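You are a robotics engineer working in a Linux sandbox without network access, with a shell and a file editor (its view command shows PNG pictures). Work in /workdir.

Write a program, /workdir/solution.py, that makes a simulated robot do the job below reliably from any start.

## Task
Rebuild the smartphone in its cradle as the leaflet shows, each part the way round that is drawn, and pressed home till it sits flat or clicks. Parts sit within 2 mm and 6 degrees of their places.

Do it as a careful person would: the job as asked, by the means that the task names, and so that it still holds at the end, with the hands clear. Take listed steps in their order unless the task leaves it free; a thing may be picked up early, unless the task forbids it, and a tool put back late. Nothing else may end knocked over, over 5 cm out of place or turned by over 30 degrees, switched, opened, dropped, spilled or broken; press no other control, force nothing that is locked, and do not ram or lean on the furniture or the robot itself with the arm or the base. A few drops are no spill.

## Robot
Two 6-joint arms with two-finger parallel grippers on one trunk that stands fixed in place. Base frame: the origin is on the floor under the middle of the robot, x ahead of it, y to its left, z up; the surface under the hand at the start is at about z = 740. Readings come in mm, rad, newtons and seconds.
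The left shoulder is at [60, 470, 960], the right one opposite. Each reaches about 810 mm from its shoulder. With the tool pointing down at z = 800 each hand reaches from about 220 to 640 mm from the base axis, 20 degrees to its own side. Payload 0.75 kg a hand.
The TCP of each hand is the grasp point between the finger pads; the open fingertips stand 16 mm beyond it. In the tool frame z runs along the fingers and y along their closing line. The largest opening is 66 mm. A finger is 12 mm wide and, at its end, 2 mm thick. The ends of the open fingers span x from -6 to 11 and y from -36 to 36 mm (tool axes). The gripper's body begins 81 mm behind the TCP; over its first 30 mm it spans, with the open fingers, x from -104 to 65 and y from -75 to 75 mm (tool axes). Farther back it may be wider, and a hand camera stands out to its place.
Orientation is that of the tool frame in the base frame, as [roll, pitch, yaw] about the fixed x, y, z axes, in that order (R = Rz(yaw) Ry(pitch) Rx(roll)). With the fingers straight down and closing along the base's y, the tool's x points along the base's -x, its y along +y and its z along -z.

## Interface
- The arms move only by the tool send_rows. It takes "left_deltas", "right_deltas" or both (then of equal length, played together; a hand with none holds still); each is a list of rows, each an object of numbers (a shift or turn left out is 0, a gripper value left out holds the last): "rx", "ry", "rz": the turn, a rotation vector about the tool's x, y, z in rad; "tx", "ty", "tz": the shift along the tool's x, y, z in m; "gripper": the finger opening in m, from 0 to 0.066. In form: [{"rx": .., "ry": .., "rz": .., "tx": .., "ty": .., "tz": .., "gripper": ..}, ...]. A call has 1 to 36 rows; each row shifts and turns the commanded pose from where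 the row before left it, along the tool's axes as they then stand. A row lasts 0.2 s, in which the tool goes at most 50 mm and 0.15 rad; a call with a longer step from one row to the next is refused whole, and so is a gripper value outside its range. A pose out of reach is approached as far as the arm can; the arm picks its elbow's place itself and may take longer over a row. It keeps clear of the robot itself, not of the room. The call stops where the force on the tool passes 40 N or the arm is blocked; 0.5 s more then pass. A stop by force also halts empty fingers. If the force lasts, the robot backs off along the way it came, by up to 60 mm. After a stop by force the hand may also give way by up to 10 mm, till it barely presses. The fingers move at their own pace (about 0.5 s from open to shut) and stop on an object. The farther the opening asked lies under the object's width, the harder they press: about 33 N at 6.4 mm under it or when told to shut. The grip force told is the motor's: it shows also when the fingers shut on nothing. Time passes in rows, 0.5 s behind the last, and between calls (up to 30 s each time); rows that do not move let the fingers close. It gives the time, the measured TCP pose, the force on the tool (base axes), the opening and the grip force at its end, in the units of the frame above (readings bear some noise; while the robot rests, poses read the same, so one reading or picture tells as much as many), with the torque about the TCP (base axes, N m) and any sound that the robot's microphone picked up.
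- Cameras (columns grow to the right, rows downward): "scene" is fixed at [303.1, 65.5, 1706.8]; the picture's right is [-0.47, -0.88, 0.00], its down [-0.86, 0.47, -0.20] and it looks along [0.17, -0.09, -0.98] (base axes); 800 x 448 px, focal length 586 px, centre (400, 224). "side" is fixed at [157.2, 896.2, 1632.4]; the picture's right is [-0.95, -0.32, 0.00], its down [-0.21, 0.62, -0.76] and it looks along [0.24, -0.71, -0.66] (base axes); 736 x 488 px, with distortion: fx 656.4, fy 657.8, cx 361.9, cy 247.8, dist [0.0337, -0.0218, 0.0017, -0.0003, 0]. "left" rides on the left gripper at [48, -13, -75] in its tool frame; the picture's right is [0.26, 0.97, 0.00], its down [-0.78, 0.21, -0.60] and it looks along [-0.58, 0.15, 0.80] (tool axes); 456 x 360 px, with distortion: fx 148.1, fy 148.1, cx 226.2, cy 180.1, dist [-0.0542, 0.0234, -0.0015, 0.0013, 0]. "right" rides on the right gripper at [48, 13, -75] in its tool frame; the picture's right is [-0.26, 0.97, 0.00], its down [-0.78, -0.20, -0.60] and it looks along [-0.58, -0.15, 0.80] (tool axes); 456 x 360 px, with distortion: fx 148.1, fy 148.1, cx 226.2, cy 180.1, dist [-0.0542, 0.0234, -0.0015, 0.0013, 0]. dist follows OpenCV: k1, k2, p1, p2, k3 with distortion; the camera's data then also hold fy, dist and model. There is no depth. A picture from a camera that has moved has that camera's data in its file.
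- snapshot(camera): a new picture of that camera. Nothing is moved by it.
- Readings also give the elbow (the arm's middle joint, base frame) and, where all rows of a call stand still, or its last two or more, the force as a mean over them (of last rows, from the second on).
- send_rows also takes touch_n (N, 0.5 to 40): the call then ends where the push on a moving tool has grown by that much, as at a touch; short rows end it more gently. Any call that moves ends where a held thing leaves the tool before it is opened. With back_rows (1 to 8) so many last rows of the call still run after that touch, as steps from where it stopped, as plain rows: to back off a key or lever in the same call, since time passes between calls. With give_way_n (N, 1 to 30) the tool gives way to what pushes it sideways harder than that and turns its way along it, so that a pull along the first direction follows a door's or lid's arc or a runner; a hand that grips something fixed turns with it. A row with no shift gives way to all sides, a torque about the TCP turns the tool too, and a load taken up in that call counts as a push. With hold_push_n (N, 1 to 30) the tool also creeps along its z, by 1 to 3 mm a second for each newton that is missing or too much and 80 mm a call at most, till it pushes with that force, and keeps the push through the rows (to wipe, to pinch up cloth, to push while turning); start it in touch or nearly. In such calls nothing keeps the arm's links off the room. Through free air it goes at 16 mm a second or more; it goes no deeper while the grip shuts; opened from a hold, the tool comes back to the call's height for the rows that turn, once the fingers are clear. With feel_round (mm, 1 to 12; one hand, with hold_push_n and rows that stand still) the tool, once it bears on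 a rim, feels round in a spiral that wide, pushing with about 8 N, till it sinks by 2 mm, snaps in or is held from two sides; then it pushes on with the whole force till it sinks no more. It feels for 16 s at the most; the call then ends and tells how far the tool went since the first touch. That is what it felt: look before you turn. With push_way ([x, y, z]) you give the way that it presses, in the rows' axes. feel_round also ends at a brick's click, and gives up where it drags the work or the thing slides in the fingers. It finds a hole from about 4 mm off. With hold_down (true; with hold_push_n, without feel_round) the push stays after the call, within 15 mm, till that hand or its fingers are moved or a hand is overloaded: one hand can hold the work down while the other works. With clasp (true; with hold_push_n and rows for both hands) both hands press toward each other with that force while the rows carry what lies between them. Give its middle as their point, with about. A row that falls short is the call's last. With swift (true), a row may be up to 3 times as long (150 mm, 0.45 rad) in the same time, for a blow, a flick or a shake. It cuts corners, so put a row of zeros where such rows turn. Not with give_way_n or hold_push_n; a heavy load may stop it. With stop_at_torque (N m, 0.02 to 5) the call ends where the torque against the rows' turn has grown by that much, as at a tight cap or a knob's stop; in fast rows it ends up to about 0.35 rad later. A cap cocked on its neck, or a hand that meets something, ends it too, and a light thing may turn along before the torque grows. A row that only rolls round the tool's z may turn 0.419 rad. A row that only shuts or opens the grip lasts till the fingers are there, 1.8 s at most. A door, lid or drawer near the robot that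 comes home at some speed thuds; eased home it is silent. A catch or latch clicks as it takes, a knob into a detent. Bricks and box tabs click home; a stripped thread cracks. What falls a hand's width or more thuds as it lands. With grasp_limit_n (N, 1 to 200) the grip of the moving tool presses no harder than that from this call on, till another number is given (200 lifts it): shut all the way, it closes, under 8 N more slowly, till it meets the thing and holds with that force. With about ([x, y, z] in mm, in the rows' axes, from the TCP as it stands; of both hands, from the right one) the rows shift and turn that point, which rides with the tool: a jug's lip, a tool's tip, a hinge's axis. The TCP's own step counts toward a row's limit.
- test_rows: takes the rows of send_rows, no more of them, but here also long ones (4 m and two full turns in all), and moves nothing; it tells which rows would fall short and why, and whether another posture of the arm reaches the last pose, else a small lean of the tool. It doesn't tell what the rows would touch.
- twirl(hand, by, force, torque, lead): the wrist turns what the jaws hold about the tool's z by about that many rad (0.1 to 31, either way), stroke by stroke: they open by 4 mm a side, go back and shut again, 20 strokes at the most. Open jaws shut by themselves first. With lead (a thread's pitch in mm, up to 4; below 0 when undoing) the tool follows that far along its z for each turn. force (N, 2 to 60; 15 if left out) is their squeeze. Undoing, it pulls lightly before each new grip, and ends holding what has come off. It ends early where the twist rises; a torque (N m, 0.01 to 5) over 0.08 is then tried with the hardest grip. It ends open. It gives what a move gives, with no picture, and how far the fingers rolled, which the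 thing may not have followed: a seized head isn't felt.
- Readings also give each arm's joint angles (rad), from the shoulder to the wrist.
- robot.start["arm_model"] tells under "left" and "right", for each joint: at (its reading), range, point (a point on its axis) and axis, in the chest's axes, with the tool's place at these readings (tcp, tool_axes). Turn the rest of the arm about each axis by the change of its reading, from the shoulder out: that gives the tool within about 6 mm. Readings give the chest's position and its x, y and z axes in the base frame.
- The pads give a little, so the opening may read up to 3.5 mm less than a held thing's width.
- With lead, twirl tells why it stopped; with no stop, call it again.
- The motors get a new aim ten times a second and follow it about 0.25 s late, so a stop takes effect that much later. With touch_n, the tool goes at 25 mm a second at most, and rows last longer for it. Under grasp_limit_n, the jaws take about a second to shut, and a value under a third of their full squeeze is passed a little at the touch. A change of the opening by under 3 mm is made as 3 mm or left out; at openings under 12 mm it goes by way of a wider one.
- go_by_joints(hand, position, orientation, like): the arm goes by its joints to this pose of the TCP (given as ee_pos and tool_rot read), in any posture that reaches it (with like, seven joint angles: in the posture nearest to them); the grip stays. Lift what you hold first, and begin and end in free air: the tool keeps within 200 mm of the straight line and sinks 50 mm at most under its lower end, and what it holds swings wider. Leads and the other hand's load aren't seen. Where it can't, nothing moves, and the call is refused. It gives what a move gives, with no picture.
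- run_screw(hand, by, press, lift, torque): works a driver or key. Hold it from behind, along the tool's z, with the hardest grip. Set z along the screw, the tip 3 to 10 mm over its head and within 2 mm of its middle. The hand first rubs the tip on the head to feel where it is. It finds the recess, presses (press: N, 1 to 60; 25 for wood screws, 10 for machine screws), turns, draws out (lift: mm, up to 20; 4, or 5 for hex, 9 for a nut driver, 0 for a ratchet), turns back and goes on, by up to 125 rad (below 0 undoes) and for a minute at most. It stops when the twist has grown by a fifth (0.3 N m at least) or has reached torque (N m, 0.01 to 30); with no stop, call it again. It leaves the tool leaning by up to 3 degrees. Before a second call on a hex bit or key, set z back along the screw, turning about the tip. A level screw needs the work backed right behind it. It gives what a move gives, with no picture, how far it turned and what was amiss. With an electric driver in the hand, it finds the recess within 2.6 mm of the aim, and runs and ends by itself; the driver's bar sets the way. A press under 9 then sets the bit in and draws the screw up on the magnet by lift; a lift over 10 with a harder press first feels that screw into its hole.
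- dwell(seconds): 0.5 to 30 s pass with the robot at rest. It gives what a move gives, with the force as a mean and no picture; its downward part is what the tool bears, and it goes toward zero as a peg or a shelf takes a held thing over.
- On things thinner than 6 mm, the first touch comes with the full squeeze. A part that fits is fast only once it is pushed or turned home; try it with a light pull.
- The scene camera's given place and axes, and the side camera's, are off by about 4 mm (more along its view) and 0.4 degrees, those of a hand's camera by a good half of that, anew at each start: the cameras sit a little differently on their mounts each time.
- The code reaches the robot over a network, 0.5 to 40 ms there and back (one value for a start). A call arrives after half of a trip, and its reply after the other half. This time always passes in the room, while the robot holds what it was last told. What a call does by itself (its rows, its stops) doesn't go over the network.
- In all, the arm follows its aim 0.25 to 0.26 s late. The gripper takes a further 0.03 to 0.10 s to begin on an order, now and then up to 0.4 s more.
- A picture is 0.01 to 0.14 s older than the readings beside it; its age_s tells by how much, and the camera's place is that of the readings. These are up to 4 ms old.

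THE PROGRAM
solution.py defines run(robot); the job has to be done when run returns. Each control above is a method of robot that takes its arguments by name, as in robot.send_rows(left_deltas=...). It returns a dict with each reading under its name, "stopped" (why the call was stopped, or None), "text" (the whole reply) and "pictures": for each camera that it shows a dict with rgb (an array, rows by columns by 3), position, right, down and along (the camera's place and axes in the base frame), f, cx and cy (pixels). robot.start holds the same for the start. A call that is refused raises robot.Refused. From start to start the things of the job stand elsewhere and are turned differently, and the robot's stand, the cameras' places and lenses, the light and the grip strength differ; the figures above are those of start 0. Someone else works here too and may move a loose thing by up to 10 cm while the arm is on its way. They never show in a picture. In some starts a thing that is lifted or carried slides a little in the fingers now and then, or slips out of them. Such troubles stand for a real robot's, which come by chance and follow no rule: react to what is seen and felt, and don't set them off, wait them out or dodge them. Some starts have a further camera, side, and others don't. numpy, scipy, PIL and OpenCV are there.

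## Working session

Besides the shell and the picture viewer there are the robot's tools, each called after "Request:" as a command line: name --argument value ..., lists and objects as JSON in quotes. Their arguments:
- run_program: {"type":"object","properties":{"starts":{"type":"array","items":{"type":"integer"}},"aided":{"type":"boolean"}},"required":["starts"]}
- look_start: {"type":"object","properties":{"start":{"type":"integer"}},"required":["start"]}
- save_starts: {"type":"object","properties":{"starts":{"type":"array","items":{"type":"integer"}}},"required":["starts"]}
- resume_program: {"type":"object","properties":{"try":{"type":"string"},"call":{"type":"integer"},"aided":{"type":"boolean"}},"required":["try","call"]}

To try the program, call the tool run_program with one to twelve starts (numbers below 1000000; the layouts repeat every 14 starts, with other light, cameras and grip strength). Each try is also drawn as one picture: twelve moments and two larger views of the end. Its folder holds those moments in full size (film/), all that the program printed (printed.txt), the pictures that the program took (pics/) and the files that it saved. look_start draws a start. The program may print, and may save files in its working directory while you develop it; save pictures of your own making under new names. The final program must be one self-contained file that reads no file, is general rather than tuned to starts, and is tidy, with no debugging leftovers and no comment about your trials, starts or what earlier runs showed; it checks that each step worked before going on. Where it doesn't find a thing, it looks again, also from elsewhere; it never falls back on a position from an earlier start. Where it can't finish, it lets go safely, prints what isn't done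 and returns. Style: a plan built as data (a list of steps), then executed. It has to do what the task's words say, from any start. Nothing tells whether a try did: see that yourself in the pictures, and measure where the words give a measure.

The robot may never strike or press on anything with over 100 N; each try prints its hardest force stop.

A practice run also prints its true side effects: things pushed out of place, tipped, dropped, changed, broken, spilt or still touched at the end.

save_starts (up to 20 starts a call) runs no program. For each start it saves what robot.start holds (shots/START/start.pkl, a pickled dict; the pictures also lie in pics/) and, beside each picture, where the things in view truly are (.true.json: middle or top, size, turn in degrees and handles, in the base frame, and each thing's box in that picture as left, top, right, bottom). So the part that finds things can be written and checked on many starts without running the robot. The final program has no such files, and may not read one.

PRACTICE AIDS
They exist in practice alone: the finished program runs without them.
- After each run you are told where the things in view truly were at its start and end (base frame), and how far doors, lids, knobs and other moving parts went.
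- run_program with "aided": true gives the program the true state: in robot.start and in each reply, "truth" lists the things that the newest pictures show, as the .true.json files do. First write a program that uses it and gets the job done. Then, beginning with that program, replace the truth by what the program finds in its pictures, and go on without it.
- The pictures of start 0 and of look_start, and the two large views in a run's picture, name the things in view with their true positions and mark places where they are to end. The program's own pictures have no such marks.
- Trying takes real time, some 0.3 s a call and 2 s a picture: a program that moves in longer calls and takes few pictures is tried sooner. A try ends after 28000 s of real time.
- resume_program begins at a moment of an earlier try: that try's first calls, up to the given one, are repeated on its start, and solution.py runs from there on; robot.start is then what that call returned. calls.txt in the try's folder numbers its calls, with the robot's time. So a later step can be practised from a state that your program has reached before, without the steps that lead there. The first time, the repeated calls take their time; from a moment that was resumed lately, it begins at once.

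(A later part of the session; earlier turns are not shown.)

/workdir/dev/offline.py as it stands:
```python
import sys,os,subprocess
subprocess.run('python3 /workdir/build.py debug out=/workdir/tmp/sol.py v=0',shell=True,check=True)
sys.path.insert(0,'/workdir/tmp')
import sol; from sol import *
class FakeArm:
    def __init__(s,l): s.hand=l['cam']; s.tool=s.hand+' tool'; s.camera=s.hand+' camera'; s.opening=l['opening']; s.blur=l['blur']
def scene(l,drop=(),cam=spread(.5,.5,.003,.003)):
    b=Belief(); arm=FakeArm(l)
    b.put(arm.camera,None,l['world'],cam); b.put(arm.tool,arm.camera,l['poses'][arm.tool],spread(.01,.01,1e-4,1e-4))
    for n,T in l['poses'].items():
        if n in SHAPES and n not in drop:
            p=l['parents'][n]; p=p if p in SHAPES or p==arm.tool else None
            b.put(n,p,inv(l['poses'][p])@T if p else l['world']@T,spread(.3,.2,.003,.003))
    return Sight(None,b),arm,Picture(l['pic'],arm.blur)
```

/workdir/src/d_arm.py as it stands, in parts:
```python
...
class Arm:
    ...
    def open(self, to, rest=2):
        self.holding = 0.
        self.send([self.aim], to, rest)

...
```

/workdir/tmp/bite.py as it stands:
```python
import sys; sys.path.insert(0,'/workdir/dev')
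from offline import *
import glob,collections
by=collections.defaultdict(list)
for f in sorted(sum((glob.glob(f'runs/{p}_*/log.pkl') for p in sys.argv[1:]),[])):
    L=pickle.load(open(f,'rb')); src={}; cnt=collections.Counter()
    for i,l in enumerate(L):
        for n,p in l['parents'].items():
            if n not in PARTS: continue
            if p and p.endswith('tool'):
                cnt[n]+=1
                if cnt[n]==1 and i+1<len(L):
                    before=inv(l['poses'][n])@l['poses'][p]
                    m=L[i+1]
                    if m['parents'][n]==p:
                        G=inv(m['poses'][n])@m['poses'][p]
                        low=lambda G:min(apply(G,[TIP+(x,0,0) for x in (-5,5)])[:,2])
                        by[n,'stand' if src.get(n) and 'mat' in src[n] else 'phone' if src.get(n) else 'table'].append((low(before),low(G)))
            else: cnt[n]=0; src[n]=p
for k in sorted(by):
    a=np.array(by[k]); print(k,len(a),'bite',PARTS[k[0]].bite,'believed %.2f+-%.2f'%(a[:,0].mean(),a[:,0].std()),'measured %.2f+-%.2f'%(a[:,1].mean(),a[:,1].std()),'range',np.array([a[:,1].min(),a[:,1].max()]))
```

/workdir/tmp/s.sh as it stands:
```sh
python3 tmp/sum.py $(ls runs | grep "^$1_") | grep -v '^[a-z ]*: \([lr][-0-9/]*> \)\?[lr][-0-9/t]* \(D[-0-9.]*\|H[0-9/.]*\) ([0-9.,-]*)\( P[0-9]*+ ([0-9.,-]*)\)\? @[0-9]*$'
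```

```bash
cd /workdir; cp -r src tmp/src_058; sh tmp/s.sh 058 | cut -c1-420
```

```text
== 058_start45
battery: l0/28t0 D-3.3 D-3.3 <heard: pop']> D-3.4 SHIFT l0/28t0 D0.1 (0.2,0.5) @651
 P17- (0.4,-0.1) P17- (0.5,-0.1) P22- (0.5,-0.0) @701
 P17- (1.0,0.6) P17- (1.1,0.6) P22- (1.1,0.8) @807
 P17- (0.4,0.4) P17- (0.5,-0.0) P22- (0.7,-0.3) @855
 P17- (0.5,0.4) P17- (0.6,0.5) P22- (0.5,0.3) @975
 P17- (0.5,0.1) P17- (0.5,-0.1) P22- (0.5,0.1) @1021
back cove: l1/10t2 H8/0.0 (1.0,6.0)[y0 t6] l0/28t0 H10/0.0 (1.0,0.5) P22+ (0.2,-0.5) @1112
 FINISHED END calls 1113 pictures 237 cpu 135
== 058_start47
screen fr: l0/28> r0/28t0 found r0/28t0 H1/0.0 (0.2,0.3) @61
main came: r0/36t4 H1/4.1 (0.9,0.9) N (1.1,0.9) N (0.5,0.9) P7+ (0.2,-0.2) @216
 FINISHED END calls 747 pictures 179 cpu 99
== 058_start52
vibration: r0/28t0 D0.7 (1.4,1.4)[y-6 t8] N (0.4,-0.0) @258
 FINISHED END calls 696 pictures 175 cpu 87
== 058_start53
earpiece: r0/28> l0/28t0 found l-90/39t0 D0.9 (0.6,0.6) @90
vibration: r0/28t0 D-6.5 D-0.5 (1.7,1.8)[y-5 t11] N (0.2,0.3) @271
battery: l0/28t0 BACKMOVED l0/28t0 D-0.1 (0.4,0.7) @552
speaker c: r0/36t4 H15/2.2 (2.1,1.3)[y-3 t1] <heard: pop']> P27- (2.5,1.0)[y-5 t1] l0/28t0 H3/0.0 (0.7,2.1)[y0 t1] P27+ (1.0,0.7)[y1 t1] @665
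 P17- (0.7,0.7) P17- (0.7,0.7) P22- (0.9,0.8) @716
 P17- (0.3,0.2) P17- (0.6,0.1) P22- (0.7,-0.1) @761
 P17- (0.8,0.2) P17- (0.8,0.2) P22- (0.6,0.1) @882
 P17- (0.5,0.0) P17- (0.6,0.0) P22- (0.7,0.2) @927
back cove: l0/20t0 l0/28t0 H3/0.0 (0.5,0.6) P22+ (0.2,-0.4) @971
 FINISHED END calls 972 pictures 230 cpu 129
== 058_start54
vibration: r0/28t0 D-5.2 D-4.9 D-7.2 SHIFT l0/28t0 D0.6 (0.3,-0.1) @322
battery: l-90/28> BACKMOVED l-90/28> l0/28t0 D-0.5 (0.3,0.8) @645
back cove: l180/10> found l0/20t0 H4/0.0 (0.7,0.2) P27+ (0.6,-0.8) @820
 FINISHED END calls 821 pictures 188 cpu 97
== 058_start55
loudspeak: r90/36t0 D-5.4 D-3.1 D-5.5 SHIFT l0/28t0 found l-90/28t0 D-0.4 (0.4,0.4) @330
charging : r90/36t0 H2/0.0 (0.4,1.8) P17- (0.5,1.7) P12+ (0.4,0.6) @391
main boar: l0/36t0 <stopped  (): the held thing left t> DROP@409 found l90/28> found l-90/20> l0/36t0 MISS13 l0/28t0 <stopped  (): the held thing left t> MISS-4 l0/28t0 MISS-5 l0/28t0 MISS-3 l0/28t0 MISS4 l0/20t4 MISS-4 l0/20t4 MISS-4 l0/28t0 MISS4 l0/28t0 D-0.4 (0.4,0.1) @646
speaker c: r0/36t6 H15/1.0 (2.1,1.6)[y-3 t1] P17+ (1.9,-0.4) @898
board cov: r0/28> l0/36t0 <stopped  (): the held thing left t> DROP@933 found l0/36t0 H2/0.0 (0.6,1.0) P17+ (0.2,0.1) @977
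 FINISHED END calls 1061 pictures 222 cpu 135
== 058_start56
 FINISHED END calls 825 pictures 192 cpu 100
== 058_start57
earpiece: r0/28> l0/28t6 found l-90/28> l0/28t6 D-0.4 (0.4,0.4) @117
vibration: r0/28t0 D-0.9 (1.4,1.7)[y-5 t12] N (0.5,0.2) @282
main boar: l0/28t0 D2.8 D-0.3 (0.2,0.1) @419
board cov: r0/28> l0/36t0 <stopped  (): the held thing left t> DROP@681 found l0/36t0 MISS-4 l0/36t0 MISS-4 l-1/31t0 H3/0.0 (0.4,1.2) P17+ (0.2,0.0) @766
 FINISHED END calls 833 pictures 192 cpu 104
== 058_start58
wide came: r0/36t0 H5/1.6 (0.3,1.6) P17- (0.1,1.4) P17+ (0.4,0.3) @158
back cove: l0/28> l180/28> l0/28> r0/28t0 H5/0.0 (1.1,0.1) P22+ (0.9,0.0) @711
 FINISHED END calls 712 pictures 172 cpu 94
== 058_start59
vibration: r0/28t0 D-3.6 D-4.7 D-6.8 SHIFT l0/28t0 D0.5 (0.3,0.0) @296
loudspeak: r90/28t0 SHIFT l0/28t0 D0.8 (0.2,0.5) @353
charging : r90/36t0 H2/0.0 (0.4,1.2) P17- (0.7,1.4) P12+ (0.3,0.3) @410
card read: r0/28> l0/36t0 H1/0.2 (1.8,1.5)[y1 t1] P7+ (0.5,0.6) @504
battery: l0/28t0 D-3.3 D-3.1 D-5.9 SHIFT l0/28t0 D-0.1 (0.3,0.6) @664
 FINISHED END calls 832 pictures 205 cpu 113
```

```bash
cd /workdir; python3 tmp/dr3.py 058; python3 tmp/bite.py 058 | grep -E "vibr|batt|board|loud"; python3 - <<'EOF'
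import pickle,glob,collections
for f in sorted(glob.glob('/workdir/runs/058*/log.pkl')):
    L=pickle.load(open(f,'rb')); d={}
    for l in L:
        for n,p in l['parents'].items():
            if p and p.endswith('tool') and not n.startswith(('left ','right ')) and n not in d: d[n]=l['read'][l['cam']+'_grasp_force']
    print(f[14:25],[round(v) for v in d.values()])
EOF
```

```text
earpiece 10 bad 0 first bad 0/10 ok: z [-1.4 -1.4 -1.3] [0.6 0.5 0.5] pic z -1.1 xy0 [0.8 0.8] [0.6 0.7]
vibration unit 17 bad 7 first bad 3/12 ok: z [-2.  -2.1 -1.9] [0.6 0.6 0.6] pic z -1.9 xy0 [0.  0.2] [0.5 0.4]
     058_start53 r0/28 0 [-1.5  2.4 -2. ] [-5.5  1.3 -1.6] [-6.6  0.9 -1.5] [-6.5  1.8 -1. ]
     058_start54 r0/28 0 [-0.8  0.7 -2. ] [-3.2 -3.2 -2.3] [-5.  -5.4 -2.4] [-4.2 -5.  -2.3]
     058_start54 r0/28 1 [-1.   0.1 -2.2] [-2.  -2.3 -2.5] [-4.  -4.  -2.5] [-4.9 -3.6 -2.2]
     058_start54 r0/28 2 [ 0.7  1.3 -2. ] [-1.1 -3.3 -2. ] [-3.7 -6.5 -2.4] [-4.3 -6.9 -2.4]
     058_start59 r0/28 0 [-0.3  0.2 -1.5] [-0.1 -1.1 -1.9] [-2.  -3.3 -2.4] [-3.5 -3.3 -1.6]
     058_start59 r0/28 1 [-0.7  0.1 -2.2] [-1.7 -1.9 -2.5] [-3.4 -4.2 -2.8] [-4.  -4.7 -2.2]
     058_start59 r0/28 2 [ 0.5  0.  -1.9] [-1.1 -3.2 -2.6] [-2.9 -6.  -2.6] [-3.9 -6.5 -2.2]
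loudspeaker 13 bad 3 first bad 1/11 ok: z [-1.6 -1.6 -1.3] [0.5 0.5 0.4] pic z -1.1 xy0 [0.5 0.1] [0.4 0.5]
     058_start55 r90/36 0 [ 1.5  1.1 -0.7] [ 0.1 -2.8 -0.6] [-2.1 -5.6 -0.5] [-2.1 -5.4  0.3]
     058_start55 r90/36 1 [ 1.   0.5 -0.1] [ 0.1 -1.6 -0.3] [-0.5 -3.2 -0.2] [-0.8 -3.1  0.3]
     058_start55 r90/36 2 [ 1.6  0.2 -0. ] [ 1.2 -1.8  0.1] [-2.  -5.4  0.3] [-1.9 -5.5  0.6]
main board 11 bad 1 first bad 1/10 ok: z [-0.7 -1.  -0.9] [0.9 0.9 0.9] pic z -0.6 xy0 [0.3 0.9] [0.8 0.4]
     058_start57 l0/28 0 [-0.8  2.2 -1.6] [-1.2  1.8 -1.4] [-1.5  1.9 -1.6] [-0.5  2.6 -1.2]
battery 16 bad 6 first bad 2/12 ok: z [-0.6 -1.  -0.8] [0.4 0.4 0.3] pic z -0.6 xy0 [0.3 1.5] [0.8 0.7]
     058_start45 l0/28 0 [0.2 1.3 0.6] [-1.  -1.   0.6] [-4.2 -1.9  1. ] [-3.3 -1.9  2.3]
     058_start45 l0/28 1 [-0.7  0.8  0.1] [-2.  0.  0.] [-3.5 -1.   0.5] [-3.3 -1.7  2.8]
     058_start45 l0/28 2 [1.2 0.6 0. ] [-0.7 -1.1  0.4] [-3.5 -2.8  0.3] [-3.4 -2.6  1.5]
     058_start59 l0/28 0 [1.7 1.8 1.5] [-0.7 -1.6  1.4] [-3.  -3.2  1.7] [-3.1 -3.2  2.7]
     058_start59 l0/28 1 [0.3 1.2 1. ] [-1.5 -0.6  1.1] [-3.  -2.1  1.4] [-3.1 -1.9  3. ]
     058_start59 l0/28 2 [1.2 1.6 0.9] [-1.1 -1.2  1.2] [-3.6 -3.8  0.7] [-3.6 -4.9  1.8]
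('battery', 'stand') 6 bite 1.2 believed 1.62+-0.32 measured 0.57+-0.83 range [-1.01  1.58]
('battery', 'table') 6 bite 1.2 believed 2.17+-0.40 measured 1.95+-0.29 range [1.45 2.36]
('board cover', 'stand') 5 bite -1.3 believed -0.37+-0.47 measured -0.51+-0.58 range [-1.27  0.07]
('board cover', 'table') 6 bite -1.3 believed 0.88+-0.30 measured 0.90+-0.32 range [0.27 1.26]
('loudspeaker', 'stand') 10 bite 1.7 believed 2.45+-0.42 measured 1.96+-0.63 range [0.69 3.16]
('loudspeaker', 'table') 2 bite 1.7 believed 2.20+-0.09 measured 3.11+-0.27 range [2.84 3.39]
('main board', 'stand') 8 bite 0.4 believed 0.73+-0.36 measured 0.58+-0.89 range [-0.79  1.8 ]
('main board', 'table') 2 bite 0.4 believed 1.00+-0.52 measured 1.23+-0.38 range [0.85 1.61]
('vibration unit', 'stand') 10 bite 1.7 believed 2.19+-0.39 measured 2.27+-0.36 range [1.77 2.76]
('vibration unit', 'table') 2 bite 1.7 believed 2.28+-0.20 measured 2.39+-0.21 range [2.18 2.6 ]
058_start45 [32, 33, 32, 32, 14, 33, 33, 31, 25, 32, 32, 28, 22, 32]
058_start47 [32, 33, 30, 30, 13, 32, 33, 20, 19, 22, 32, 20, 20, 32]
058_start52 [32, 33, 34, 33, 15, 33, 33, 29, 20, 23, 32, 20, 20, 32]
058_start53 [26, 23, 23, 22, 26, 23, 23, 20, 17, 19, 25, 19, 19, 25]
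058_start54 [26, 23, 23, 23, 20, 22, 23, 20, 19, 16, 26, 17, 16, 26]
058_start55 [32, 33, 34, 33, 14, 33, 33, 20, 20, 21, 32, 22, 21, 32]
058_start56 [21, 23, 24, 18, 22, 19, 19, 16, 16, 16, 26, 16, 16, 22]
058_start57 [27, 28, 22, 28, 12, 28, 28, 17, 17, 17, 27, 18, 16, 28]
058_start58 [18, 18, 21, 21, 19, 19, 20, 18, 15, 15, 24, 15, 15, 19]
058_start59 [25, 23, 22, 22, 20, 23, 23, 19, 17, 19, 26, 19, 16, 26]
```

```bash
cd /workdir; grep -n -B6 -A4 "pop" runs/058_start45/trace.txt | grep -v "see " | sed 's/ F \[.*sag/ sag/' | cut -c1-150; grep -n -B7 -A4 "pop" runs/058_start53/trace.txt | grep -v "see " | sed 's/ F \[.*sag/ sag/' | cut -c1-150; grep -c snap runs/058_*/trace.txt
```

```text
1124-   OFFSET battery [  2.05  -1.44  10.13 -44.12 -61.06  -1.35]
1125-   run t=994.3 miss [-0.23  2.33  0.29] [ 6.69 -4.93 -3.66] sag [ -2.  -2.   7.  -6. -12.  -1.] q [-0.86  0.97  1.01  0.48  0.81  2.03]
1126-   run t=996.0 miss [-0.05  0.11 -0.25] [ 1.41  0.4  -0.1 ] sag [ -2.  -1.   6.  -5. -11.  -0.] q [-0.86  0.96  1.03  0.49  0.8   2.03]
1127-   run t=997.8 miss [-0.42 -0.75 -0.07] [-4.65  3.65  0.12] sag [-2. -2.  6. -7. -8.  1.] q [-0.86  0.97  1.03  0.5   0.8   2.02]
1128-   push [1.17 0.55 0.05] [-29. -32.  -0.]
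1129-   push [-0.71 -1.11  0.38] [-30. -27.  -4.]
1130:NEWS 1003.9 ['heard: pop']
1131-   push [-3.46 -2.79  0.3 ] [-19. -15.   6.]
1132-NEWS 1005.4 ['heard: snap']
1133-  picture 130 t=1005.4
1192-   run t=997.2 miss [0.46 0.75 0.12] [ 3.74 -1.5   2.27] sag [ 2. -0.  3. -5. -8. -2.] q [-0.84  0.79  1.38  0.37  0.52  2.4 ]
1193-   push 7 [0.81 0.18 0.63] F [-2.3  2.7 10.9] aim1 0.821 False
1194-   push 12 [0.93 0.17 0.95] F [-0.2 -0.4 16.9] aim1 0.836 False
1195-   push 17 [ 1.18 -0.18  1.21] F [ 1.5 -3.3 20.1] aim1 0.850 False
1196-   push 22 [ 1.36 -0.62  1.3 ] F [ 6.3 -8.4 23.8] aim1 0.865 False
1197-NEWS 1002.8 ['heard: snap']
1198-   push 27 [ 1.66 -1.22  1.64] F [ 4.7 -6.9 25.4] aim1 0.880 True
1199:NEWS 1005.1 ['heard: pop']
1200-  PRESSED speaker cover 27 False
1201-   run t=1007.8 miss [-0.19 -1.6   0.11] [-1.98 -1.76 -2.82] sag [ 1. -2.  3. -8. -9. -6.] q [-0.94  0.8   1.3   0.65  0.79  1.75]
1202-  picture 148 t=1007.8
runs/058_start45/trace.txt:9
runs/058_start47/trace.txt:8
runs/058_start52/trace.txt:8
runs/058_start53/trace.txt:9
runs/058_start54/trace.txt:8
runs/058_start55/trace.txt:8
runs/058_start56/trace.txt:8
runs/058_start57/trace.txt:8
runs/058_start58/trace.txt:8
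runs/058_start59/trace.txt:8
```

```bash
cd /workdir; f(){ grep -v "see \|rough\|candidate\|picture" | sed 's/ F \[.*sag/ sag/; s/ q \[.*//' | cut -c1-130; }; for r in 55 57; do echo == $r; awk '/LEG board cover left/{f=1} f{print} /dropped/{if(f)exit}' runs/058_start$r/trace.txt | f | tail -9; done; awk '/dropped board cover/{f=1} f{print} /held/{if(f)exit}' runs/058_start57/trace.txt | f | grep -v "  run"; echo; awk '/held speaker/{f=1} f{print} /HOVER/{if(f)exit}' runs/058_start53/trace.txt | grep -v "see \|picture" | sed 's/ F \[.*sag/ sag/' | cut -c1-150 | tail -12
```

```text
== 55
   OFFSET board cover [-176.04  -37.33  -27.56    0.24    1.3   -15.27]
   run t=1540.1 miss [ 0.31 -0.36 -1.03] [-0.19  2.18  2.18] sag [ -2.  -5.   1. -15.  12.  -0.]
   run t=1541.9 miss [ 0.45  1.39 -0.02] [ 7.8  -4.64 -0.32] sag [ -1.  -4.   1. -11.   9.   0.]
   run t=1543.6 miss [ 0.39 -0.22  0.04] [-1.92  1.68  0.69] sag [ -1.  -4.   1. -12.  10.   1.]
   at [ 0.39 -0.22  0.04] opening 66
   shut [ 0.3  -0.35  0.09] width 54.0 of 55
CK 932 held board cover t=1548 truth [395.0, 7.0, 766.0] yaw -90.0 tilt 0 [765.0, 767.0]
NEWS 1550.9 ['stopped in row 7 (left hand): the held thing left the tool; the commanded pose is now the measured one']
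CK 933 dropped board cover t=1551 truth [519.0, 25.0, 768.0] yaw -90.0 tilt 0 [767.0, 769.0]
== 57
   run t=1131.4 miss [-1.08 -0.63 -0.3 ] [ 1.47  1.46 -3.03] sag [-5.  4.  3. -7.  7. -3.]
   run t=1133.2 miss [-0.75 -0.4  -0.26] [ 3.01 -0.62 -2.79] sag [-6.  4.  3. -6.  8. -5.]
   run t=1134.9 miss [-0.76 -0.44 -0.88] [-0.94  0.51 -2.8 ] sag [-7.  4.  2. -7.  8. -8.]
   run t=1136.7 miss [ 0.46 -0.2   0.44] [ 2.96 -2.53 -1.95] sag [-7.  3.  2. -6.  7. -9.]
   at [ 0.46 -0.2   0.44] opening 66
   shut [0.66 0.11 0.44] width 54.1 of 55
CK 680 held board cover t=1142 truth [395.0, 5.0, 764.0] yaw -91.0 tilt 0 [763.0, 765.0]
NEWS 1143.9 ['stopped in row 8 (left hand): the held thing left the tool; the commanded pose is now the measured one']
CK 681 dropped board cover t=1144 truth [529.0, 28.0, 768.0] yaw -87.0 tilt 0 [767.0, 769.0]
CK 681 dropped board cover t=1144 truth [529.0, 28.0, 768.0] yaw -87.0 tilt 0 [767.0, 769.0]
FOUND board cover [530.73  25.63 768.02  -4.99   3.72   3.06]
LEG board cover left cost 3.8 heading 0 lean 36 tilt [0. 0.]
   OFFSET board cover [-43.06 -16.78   0.49 -61.21  87.03  50.65]
   OFFSET board cover [-43.04 -16.72   0.32 -41.53  78.4   52.22]
   at [ 0.16  0.61 -0.56] opening 63
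   shut [ 0.31  0.15 -0.13] width 50.7 of 55
LEG board cover left cost 4.0 heading 0 lean 36 tilt [0. 0.]
   OFFSET board cover [-43.34 -21.62   0.04 -47.32  65.13  13.61]
   OFFSET board cover [-43.35 -21.68  -0.22 -35.92  51.74  15.5 ]
   at [ 0.58  0.84 -1.21] opening 66
   shut [ 0.17  0.51 -0.72] width 50.8 of 55
LEG board cover left cost 7.5 heading -1 lean 31 tilt [0. 0.]
   OFFSET board cover [-43.97 -21.83  -0.5  -35.67  48.65   4.18]
   OFFSET board cover [-43.97 -21.76  -0.71 -24.23  36.8    7.02]
   at [ 1.08  0.9  -0.99] opening 66
   shut [ 0.57 -0.6  -1.2 ] width 54.1 of 55
CK 733 held board cover t=1226 truth [526.0, 24.0, 791.0] yaw -89.0 tilt 1 [790.0, 792.0]

   run t=956.3 miss [-0.92 -0.04 -1.7 ] [0.65 3.21 3.99] sag [-3. -0.  3. 12.  2.  6.] q [ 1.    1.1   0.78 -0.54  0.88 -1.88]
   run t=958.0 miss [-0.17 -1.41 -1.78] [-1.25 -1.63  0.8 ] sag [-3. -0.  3. 13.  1.  5.] q [ 1.    1.1   0.78 -0.53  0.88 -1.89]
   run t=959.7 miss [ 0.76 -0.33 -1.34] [ 1.61  6.14 -5.32] sag [-3. -1.  2. 13.  4.  3.] q [ 1.    1.09  0.8  -0.55  0.87 -1.88]
   run t=961.4 miss [ 0.3  -1.33 -1.91] [-1.04  1.18 -1.13] sag [-3. -1.  2. 13.  5.  2.] q [ 1.    1.1   0.79 -0.54  0.87 -1.88]
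   run t=963.2 miss [ 0.72 -2.67 -1.7 ] [-2.77 -0.8  -1.37] sag [-3. -2.  1. 12.  5.  1.] q [ 1.    1.1   0.78 -0.53  0.88 -1.88]
   run t=964.9 miss [ 1.01 -0.73 -1.38] [ 1.43 -0.99 -2.53] sag [-2. -2.  0. 13.  5.  0.] q [ 1.    1.09  0.79 -0.54  0.87 -1.88]
   run t=966.6 miss [ 0.46 -0.7  -1.45] [-5.18  1.29 -2.72] sag [-2. -3.  0. 11.  6. -1.] q [ 1.    1.09  0.81 -0.54  0.86 -1.88]
   run t=968.3 miss [-1.02  1.17  0.1 ] [-1.02 -1.02  0.89] sag [-3. -2.  0. 11.  6. -1.] q [ 1.    1.09  0.8  -0.54  0.87 -1.88]
   run t=970.1 miss [-0.    1.55  3.76] [ 4.77 -4.34  3.56] sag [-3. -2.  1. 11.  6. -0.] q [ 1.    1.1   0.79 -0.54  0.87 -1.88]
   run t=971.8 miss [0.83 2.21 3.51] [ 6.44 -6.62  7.61] sag [-3. -1.  1. 13.  5.  1.] q [ 1.    1.1   0.8  -0.54  0.88 -1.87]
   run t=973.5 miss [1.42 1.34 3.55] [ 0.55 -6.24 -1.01] sag [-2. -1.  2. 13.  3.  1.] q [ 1.    1.09  0.81 -0.54  0.86 -1.87]
  HOVER speaker cover 15 lift 2.2 [-1.42 -1.4   2.96] [69.  6.  1.]
```

```bash
cd /workdir; f(){ grep -v "see \|rough\|candidate\|picture" | sed 's/ F \[.*sag/ sag/; s/ q \[.*//' | cut -c1-130; }; awk '/LEG main board/{f=1} f{print} /done main board/{if(f)exit}' runs/058_start55/trace.txt | f | grep -v "  run\|ends" | head -64
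```

```text
LEG main board left cost 0.5 heading 0 lean 36 tilt [0. 0.]
   OFFSET main board [-155.34  221.01   -8.96   -0.03    1.02 -156.87]
   OFFSET main board [-155.4   220.97   -8.91    0.9     1.03 -158.09]
   at [ 0.27 -0.63  0.03] opening 66
   shut [-0.68 -0.56  0.38] width 52.2 of 53
CK 408 held main board t=676 truth [417.0, 263.0, 786.0] yaw -99.0 tilt 2 [783.0, 788.0]
NEWS 678.6 ['stopped in row 11 (left hand): the held thing left the tool; the commanded pose is now the measured one']
CK 409 dropped main board t=679 truth [578.0, 99.0, 753.0] yaw -82.0 tilt 26 [740.0, 766.0]
FOUND main board [ 587.84   67.74  755.98   -1.19   -3.88 -164.21]
LEG main board left cost 26.4 heading 90 lean 28 to [360.  80.   0.]
   OFFSET main board [   10.04    27.97    -5.67    15.26  -229.84 -2999.48]
   OFFSET main board [   10.04    27.97    -5.67    15.52  -230.26 -2999.37]
FOUND main board [585.84  93.6  739.04  -1.88  -1.32  18.07]
LEG main board left cost 25.7 heading -90 lean 20 to [400.   0.   0.]
   OFFSET main board [   5.75   53.75  -17.1  -364.9    27.2   111.28]
LEG main board left cost 14.2 heading 0 lean 36 tilt [0. 0.]
   OFFSET main board [   7.09   52.8   -11.02 -441.54   -0.81  133.5 ]
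   OFFSET main board [   7.06   52.8   -10.94 -445.65    0.22  133.34]
   shut [-0.92  2.04 -3.73] width 65.9 of 53
LEG main board left cost 4.7 heading 0 lean 28 tilt [0. 0.]
   OFFSET main board [   7.04   52.75  -10.85 -442.19    5.72  130.5 ]
   OFFSET main board [   7.06   52.72  -10.86 -447.42   -4.61  132.83]
   at [ 0.6   1.18 -1.58] opening 57
NEWS 800.5 ['stopped in row 1 (left hand): the held thing left the tool; the commanded pose is now the measured one']
   shut [-2.47 -4.05 -0.92] width 48.6 of 53
LEG main board left cost 7.7 heading 0 lean 28 tilt [0. 0.]
   OFFSET main board [   8.86   51.47  -10.3  -458.89   -4.09  117.98]
   OFFSET main board [   8.87   51.48  -10.37 -461.69   -7.49  117.72]
   at [-0.39  1.42 -1.82] opening 57
   shut [-0.25  2.85 -2.96] width 47.9 of 53
LEG main board left cost 10.5 heading 0 lean 28 tilt [0. 0.]
   OFFSET main board [   9.59   51.39  -10.15 -461.3   -10.86  125.58]
   OFFSET main board [   9.59   51.44  -10.1  -459.05  -15.3   127.06]
   at [-0.8   0.43 -2.37] opening 57
   shut [-0.18  0.97 -2.75] width 50.4 of 53
LEG main board left cost 12.8 heading 0 lean 28 tilt [0. 0.]
   OFFSET main board [   8.61   52.92  -10.64 -453.55  -15.91  111.94]
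   OFFSET main board [   8.63   52.98  -10.53 -451.95  -21.46  114.63]
   shut [-0.07  2.58 -2.78] width 56.5 of 53
LEG main board left cost 14.9 heading 0 lean 20 tilt [0. 4.]
   OFFSET main board [   7.1    51.06   -9.92 -455.16  -23.85  102.73]
   OFFSET main board [   7.08   51.04   -9.92 -454.27  -25.37  103.08]
   at [-1.14  0.38 -2.4 ] opening 57
   shut [ 0.34  2.38 -3.53] width 48.6 of 53
LEG main board left cost 16.9 heading 0 lean 20 tilt [0. 4.]
   OFFSET main board [   5.6    50.92  -10.34 -462.73  -23.15  115.5 ]
   OFFSET main board [   5.64   50.97  -10.29 -464.61  -28.92  117.31]
   at [-1.31 -0.8  -2.86] opening 57
   shut [-1.45 -1.09 -2.53] width 48.6 of 53
LEG main board left cost 19.6 heading 0 lean 28 tilt [0. 0.]
   OFFSET main board [   4.66   52.09  -10.8  -462.62  -29.37  103.5 ]
   OFFSET main board [   4.65   52.11  -10.69 -455.41  -25.43  102.72]
   shut [-1.09  1.96 -2.93] width 57.2 of 53
LEG main board left cost 22.8 heading 0 lean 28 tilt [0. 0.]
   OFFSET main board [   5.46   49.75   -9.58 -456.84  -25.72   94.68]
   OFFSET main board [   5.46   49.72   -9.6  -466.49  -31.29   95.95]
   at [-1.08  0.64 -2.47] opening 57
   shut [-1.29 -1.11 -1.46] width 52.2 of 53
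CK 626 held main board t=1056 truth [572.0, 99.0, 770.0] yaw -82.0 tilt 27 [756.0, 784.0]
   OFFSET main board [  0.64   6.46   8.81 -10.8  -45.42  44.91]
   OFFSET main board [  2.42  -1.57  12.45 -38.83 -95.45  -3.99]
   push [-0.6   1.49 -1.42] [-33. -72.   5.]
   push [-1.34 -0.75 -1.38] [-34. -71.   6.]
   push [-1.33 -0.92 -1.49] [-15. -64.   9.]
```

```bash
cd /workdir && ls src tmp | head -100 && wc -l src/*.py && cat src/a_head.py src/b_models.py | cut -c1-220
```

```text
src:
a_head.py
b_models.py
c_match.py
d_arm.py
e_sight.py
f_job.py
z_debug.py

tmp:
PG.pkl
a.png
a1.py
acc_036_start16.pkl
acc_036_start23.pkl
args.txt
b.png
b1.py
bite.py
c.png
c1.py
c2.py
c3.py
c4.py
c5.py
cases.pkl
d1.py
dr.py
dr2.py
dr3.py
e.py
e1.py
e2.py
e3.py
e4.py
e5.py
e_nudge.py
e_watch.py
ed.py
f1.py
f2.pkl
f2.py
f3.pkl
f3.py
f4.py
f5.py
g0.py
g1.py
g2.py
g3.py
g4.py
h1.py
ins.py
k1.pkl
k1.py
k2.py
k3.py
like.py
mont.py
o1.py
o2.py
o3.py
o4.py
o5.py
o6.py
o7.py
o8.py
p1.py
p2.py
p3.py
p4.py
part_bcov.png
part_ear.png
part_loud.png
part_main.png
part_reader.png
part_scov.png
part_shield.png
part_sock.png
part_vib.png
part_wide.png
plan.py
plan2.py
pr.py
pr1.py
q1.py
q2.py
raw.py
reach.py
s.sh
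s1.py
seated.pkl
sh1.py
sol.py
spy.py
src_029
src_030
src_043
src_048
src_049
   70 src/a_head.py
  173 src/b_models.py
  245 src/c_match.py
  294 src/d_arm.py
  169 src/e_sight.py
  623 src/f_job.py
   74 src/z_debug.py
 1648 total
"""Rebuilds the smartphone in its cradle.

The arms read their own pose only roughly, so the hand cameras do the measuring: drawn models of the parts are
matched to the pictures, and one Kalman filter keeps the poses of all things together with the arms' errors.
Lengths are in mm, angles in rad. The x axis of each thing runs along the phone, toward its camera end.
"""
import os                                                   #D
os.environ['OPENBLAS_NUM_THREADS'] = '1'                    #D
import sys, pickle, time; sys.path.insert(0, '/workdir/dev')  #D
from collections import Counter, namedtuple
from itertools import product

import cv2
import numpy as np
from scipy import ndimage
from scipy.spatial import ConvexHull
from scipy.spatial.transform import Rotation
cv2.setNumThreads(1)                                        #D
np.set_printoptions(precision=2, suppress=True, linewidth=200)  #D


# ------------------------------------------------------------------------------------------------ poses

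def turn(vector):
    return cv2.Rodrigues(np.asarray(vector, float))[0]


def pose_of(R=None, position=(0, 0, 0)):
    T = np.eye(4)
    if R is not None:
        T[:3, :3] = R
    T[:3, 3] = position
    return T


def flat(x=0., y=0., z=0., yaw=0.):
    return pose_of(turn([0, 0, yaw]), (x, y, z))


def raised(T, by):
    return flat(z=by) @ T


def twist(d):
    return pose_of(turn(d[3:]), d[:3])


def untwist(T):
    return np.r_[T[:3, 3], Rotation.from_matrix(T[:3, :3]).as_rotvec()]


def inv(T):
    return pose_of(T[:3, :3].T, -T[:3, :3].T @ T[:3, 3])


def apply(T, points):
    return np.asarray(points, float) @ T[:3, :3].T + T[:3, 3]


def yaw_of(T):
    return np.arctan2(T[1, 0], T[0, 0])


def adjoint(T):
    R = T[:3, :3]
    return np.block([[R, np.cross(T[:3, 3], R.T).T], [np.zeros((3, 3)), R]])


def spread(shift, height, tilt, yaw):
    return np.array([shift, shift, height, tilt, tilt, yaw], float)
# ------------------------------------------------------------------------------------------------ things

TABLE_Z, MAT_HEIGHT, STAND_HEIGHT = 740., 6., 7.
PLAY = .37
SIGNS = list(product((-1, 1), repeat=2))

# size: length, width, height.  host, seat: what takes the part, and where.  mat, stand: where it is laid out.
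# bite: height of the fingertips over its underside.  period: the turn in degrees after which it looks the same.
# hover: the height over its seat at which it is let go, or None if it has to be drawn in between its brackets.
Part = namedtuple('Part', 'size host seat mat stand bite period hover clicks')
FRAME, BOARD, BACK = 'screen frame', 'main board', 'back cover'
PARTS = {
    FRAME: Part((136, 60, 4.4), 'cradle', (0, 0, 11.85), 'wide mat', (52, -45), .6, 360, .3, False),
    'earpiece': Part((10, 18, 4.5), FRAME, (55.8, -17.5, 4.4), 'module mat', (85, -62), 1.5, 180, None, False),
    'wide camera': Part((12, 12, 6), FRAME, (54.8, 3, 4.4), 'module mat', (85, 0), 3, 90, 3., True),
    'main camera': Part((14, 14, 7), FRAME, (53.8, 19.5, 4.4), 'module mat', (85, 62), 3.8, 90, 3., True),
    'vibration unit': Part((16, 11, 5), FRAME, (-51.6, -21.2, 4.4), 'module mat', (30, -62), 1.7, 180, None, False),
    'loudspeaker': Part((18, 22, 5), FRAME, (-51.6, 15.6, 4.4), 'module mat', (30, 62), 1.7, 180, None, False),
    'charging socket': Part((18, 14, 5), FRAME, (-51.6, -5.55, 4.4), 'module mat', (30, 0), 2.3, 360, 3., True),
    BOARD: Part((24, 53, 2), FRAME, (31.6, 0, 4.4), 'wide mat', (-85, -45), .4, 360, None, False),
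    'card reader': Part((14, 17, 2.9), BOARD, (0, -14.2, 2), 'module mat', (-25, -35), .3, 180, 3., True),
    'chip shield': Part((18, 24, 2.9), BOARD, (0, 11.5, 2), 'module mat', (-25, 35), .3, 180, 3., True),
    'battery': Part((56, 53, 4.5), FRAME, (-11.5, 0, 4.4), 'wide mat', (-85, 45), 1.2, 360, None, False),
    'speaker cover': Part((18, 55, 1.5), FRAME, (-51.6, 0, 9.7), 'module mat', (-82, -45), -1.3, 180, 2.4, True),
    'board cover': Part((24, 55, 1.5), FRAME, (31.6, 0, 9.7), 'module mat', (-82, 45), -1.3, 180, 3.4, True),
    BACK: Part((136, 60, 9), FRAME, (0, 0, 4.4), None, None, 4., 360, 2.6, True),
}
MATS = {'module mat': (230, 190), 'wide mat': (260, 190)}

UNKNOWN, SHADOWY = '?', 'nest'
PAINTS = dict(
    table=(106, 134, 147), mat=(185, 182, 165), stand=(120, 117, 103), finger=(34, 33, 31), plate=(62, 64, 66),
    nest=(180, 178, 160), screw=(190, 190, 185), ochre=(170, 134, 35),
    yellow=(205, 165, 52), black=(30, 30, 30), metal=(142, 144, 140), pocket=(114, 116, 114), brass=(188, 153, 65),
    charcoal=(56, 56, 54), ring=(176, 176, 170), lens=(35, 35, 35), iris=(54, 66, 118), red=(172, 68, 53),
    slot=(58, 48, 45), cone=(90, 92, 90), blue=(60, 93, 150), tin=(188, 188, 180), chip=(48, 50, 54),
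    white=(220, 216, 198), silver=(203, 202, 194), orange=(155, 83, 40), copper=(178, 113, 62), dot=(80, 58, 40),
    gold=(215, 188, 82), green=(55, 107, 70), clip=(120, 135, 115), grey=(128, 130, 128), band=(205, 168, 45),
    print=(115, 115, 112), teal=(55, 138, 126), island=(62, 64, 62))


def rect(length, width, x=0., y=0., radius=0.):
    arc = np.linspace(0, np.pi / 2, 4 if radius > 1.6 else 2) if radius else [0.]
    return np.array([(x + a * (length / 2 - radius) + radius * np.cos(t + i * np.pi / 2),
                      y + b * (width / 2 - radius) + radius * np.sin(t + i * np.pi / 2))
                     for i, (a, b) in enumerate([(1, 1), (-1, 1), (-1, -1), (1, -1)]) for t in arc])


def disc(diameter, x=0., y=0.):
    t = np.arange(14) * np.pi / 7
    return np.c_[x + .508 * diameter * np.cos(t), y + .508 * diameter * np.sin(t)]


def arrow(tail, tip, half_width):
    return np.array([(tip, 0), (tail, half_width), (tail, -half_width)], float)


def at_height(outline, z):
    return np.c_[outline, np.full(len(outline), float(z))]


def decals(z, *marks):
    return [(at_height(outline, z + .01 * (i + 1)), paint) for i, (outline, paint) in enumerate(marks)]


def prism(outline, bottom, top, paint, top_outline=None):
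    """The faces of an upright body; its sides are painted by the way they face, as they catch the light differently."""
    low, high = at_height(outline, bottom), at_height(outline if top_outline is None else top_outline, top)
    faces = [(high, paint)]
    for i in range(-1, len(low) - 1):
        out = np.cross(low[i + 1] - low[i], high[i] - low[i])
        way = int(np.round(np.arctan2(out[1], out[0]) / (np.pi / 2) + .01)) % 4
        faces.append((np.array([low[i], low[i + 1], high[i + 1], high[i]]), f'{paint}|{way}'))
    return faces


def hull(points, paint):
    shell = ConvexHull(points)
    rings = [(points[corners], plane[:3]) for corners, plane in zip(shell.simplices, shell.equations)]
    return [(r if np.cross(r[1] - r[0], r[2] - r[0]) @ out > 0 else r[::-1], paint) for r, out in rings]


def brackets(name, paint, height):
    """The four corner pieces that hold a part on its host."""
    (length, width, _), (x, y, z) = PARTS[name].size, PARTS[name].seat
    a, b = length / 2 + PLAY, width / 2 + PLAY
    return [face for i, j in SIGNS
            for outline in (rect(4, 1, x + i * (a - 1), y + j * (b + .5)), rect(1, 4, x + i * (a + .5), y + j * (b - 1)))
            for face in prism(outline, z, z + height, paint)]


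class Shape:
    """Flat convex faces, each a ring of corners with a paint."""

    def __init__(self, faces):
        self.paints = [paint for _, paint in faces]
        self.corners = np.vstack([ring for ring, _ in faces])
        self.first = np.cumsum([0] + [len(ring) for ring, _ in faces])
        self.next = np.arange(len(self.corners)) + 1
        self.next[self.first[1:] - 1] = self.first[:-1]
        normals = np.add.reduceat(np.cross(self.corners, self.corners[self.next]), self.first[:-1])
        self.normals = normals / np.maximum(np.linalg.norm(normals, axis=1), 1e-9)[:, None]


def part_shape(name, paint, *marks, radius=0., proud=.35, more=()):
    length, width, height = PARTS[name].size
    return Shape(prism(rect(length, width, radius=radius), 0, height, paint) + decals(height + proud, *marks) + list(more))


def frame_shape():
    held = [name for name, part in PARTS.items() if part.host == FRAME and 'cover' not in name]
    pockets = [(rect(*np.subtract(PARTS[name].size[:2], 2), *PARTS[name].seat[:2]), 'pocket') for name in held]
    outline = rect(136, 59.6, radius=6)
    return Shape(prism(outline, 0, 2.6, 'chip')[1:] + prism(outline, 2.6, 4.4, 'metal')
                 + decals(4.4, *pockets) + decals(4.6, (arrow(-10, 10.2, 13), 'yellow'))
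                 + [face for name in held for face in brackets(name, 'black', 1.5)]
                 + [face for i in (-1, 1) for face in prism(rect(1.07, 23.6, i * 65.4), 4.4, 6.6, 'black')])


def cradle_shape():
    faces = prism(rect(175.3, 99.35, radius=4.8), -5.5, 0, 'plate')
    faces += decals(0, (arrow(-14.1, 16, 18), 'ochre'), (arrow(72, 86.4, 10.3), 'ochre'))
    for i in (-1, 1):
        faces += prism(rect(29.5, 70.5, i * 58.6), 0, 11.85, 'nest')
    for i, j in SIGNS:
        faces += decals(1.35, (disc(7.1, i * 80.6, j * 42.75), 'screw'), (disc(3.1, i * 80.6, j * 42.75), 'plate'))
        for guide in (rect(3.4, 18, i * 70.1, j * 21.4), rect(21.1, 3.4, i * 61.25, j * 32.1)):
            faces += prism(guide, 11.85, 15.2, 'nest')
    return Shape(faces)


def mat_shape(mat):
    stands = [rect(.6 * part.size[0], .6 * part.size[1], *part.stand) for part in PARTS.values() if part.mat == mat]
    return Shape(prism(rect(*MATS[mat], radius=7.5), -MAT_HEIGHT, 0, 'mat')
                 + [face for outline in stands for face in prism(outline, 0, STAND_HEIGHT, 'stand')])


def finger_shape(opening):
    """The fingers in the tool's axes; only their ends are drawn, what lies behind them just hides the view."""
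    end = np.array([(8.4, .1, 16.6), (-1.5, .1, 16.6), (8.4, 1.5, 16.6), (-1.5, 1.5, 16.6),
                    (15.7, 2.8, -15), (-11.55, 2.8, -15), (15.9, 12.95, -15), (-7.55, 12.95, -15)])
    root = np.array([(15.5, 2.5, -14), (-13, 2.5, -14), (15.5, 13, -14), (-10, 13, -14), (24, 4.5, -44), (24, 24, -44),
                     (27, 5.5, -54), (27, 25, -54), (-28, 6, -55), (-28, 25, -55), (24, 6, -72), (24, 26, -72),
                     (-28, 7, -72), (-28, 26, -72)])
    return Shape([face for side in (-1, 1) for points, paint in ((end, 'finger'), (root, UNKNOWN))
                  for face in hull((points + (0, opening / 2, 0)) * (1, side, 1), paint)])


SHAPES = {name: part_shape(name, *paints, **options) for name, paints, options in [
    ('main camera', ['brass', (disc(11.2), 'ring'), (disc(9.3), 'lens'), (disc(4.2), 'iris')], dict(proud=.45)),
    ('wide camera', ['charcoal', (disc(9.8), 'ring'), (disc(7.8), 'lens'), (disc(3.7), 'iris')], {}),
    ('earpiece', ['red', (rect(3.7, 12.7, radius=1.2), 'slot')], {}),
    ('loudspeaker', ['charcoal', (rect(12.3, 16.4, radius=2.5), 'ring'), (rect(8, 12, radius=2), 'cone')], {}),
    ('charging socket', ['blue', (rect(8.2, 9.2, -4.5), 'tin'), (rect(3.8, 3.8, 4.65, 3), 'chip'),
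                         (rect(1.2, 2.4, 5.6, -3.5), 'tin'), (rect(1.2, 2.4, 3.1, -3.5), 'tin')], {}),
    ('vibration unit', ['silver', (rect(10.7, 5.7), 'orange')], {}),
    ('chip shield', ['copper', *[(disc(1.5, x, y), 'dot') for x in (-4, 4) for y in (-7, 0, 7)]], {}),
    ('card reader', ['white', (rect(8, 10, radius=1), 'gold'), (rect(8, .4), 'dot')], {}),
    ('board cover', ['grey', (rect(1.65, 18, 6, -14), 'gold'), (rect(1.65, 18, -6, 14), 'gold')], dict(radius=1)),
    ('speaker cover', ['charcoal', (rect(1.65, 18, 4.5, -14), 'gold'), (rect(1.65, 18, -4.5, 14), 'gold')], dict(radius=1)),
    (BOARD, ['green', (rect(8.8, 8.8, 1, 14.9), 'chip'), (rect(5.8, 4.8, 3, 4.9), 'chip'),
                    (rect(2.2, 1.2, -3.9, 7.9), 'white'), (rect(1.2, 2.2, -3.9, 4.9), 'white'),
                    *[(rect(1.8, 3, x, y), 'gold') for x in (-3.5, 0, 3.5) for y in (-16.1, -11.6)]],
     dict(proud=0, more=brackets('chip shield', 'clip', 1.2) + brackets('card reader', 'black', 1.2))),
    ('battery', ['charcoal', (rect(9.45, 51.4, 22.2), 'band'), (rect(7, 27, 8.2, 8), UNKNOWN), (rect(2.6, 42.5, -.7, -.3), 'print'),
                 *[(rect(1.5, 21.7 + end, -7.3 - 2.9 * i, (21.7 - end) / 2), 'print') for i, end in enumerate((16, 22, 21, 15, 15, 19))]],
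     dict(proud=.1)),
    (BACK, ['teal', (rect(16.8, 32.3, 53.9, 11.5, radius=4), 'island'), (disc(12.2, 54, 19.6), 'ring'),
                    (disc(9.6, 54, 19.6), 'lens'), (disc(10.4, 54, 3), 'ring'), (disc(8.3, 54, 3), 'lens'),
                    (rect(7, 30, -42.5), UNKNOWN)], dict(radius=6, proud=.5)),
]}
SHAPES.update({FRAME: frame_shape(), 'cradle': cradle_shape(), **{mat: mat_shape(mat) for mat in MATS}})
TABLE = Shape(decals(TABLE_Z, (rect(450, 1100, 530), 'table')))
```

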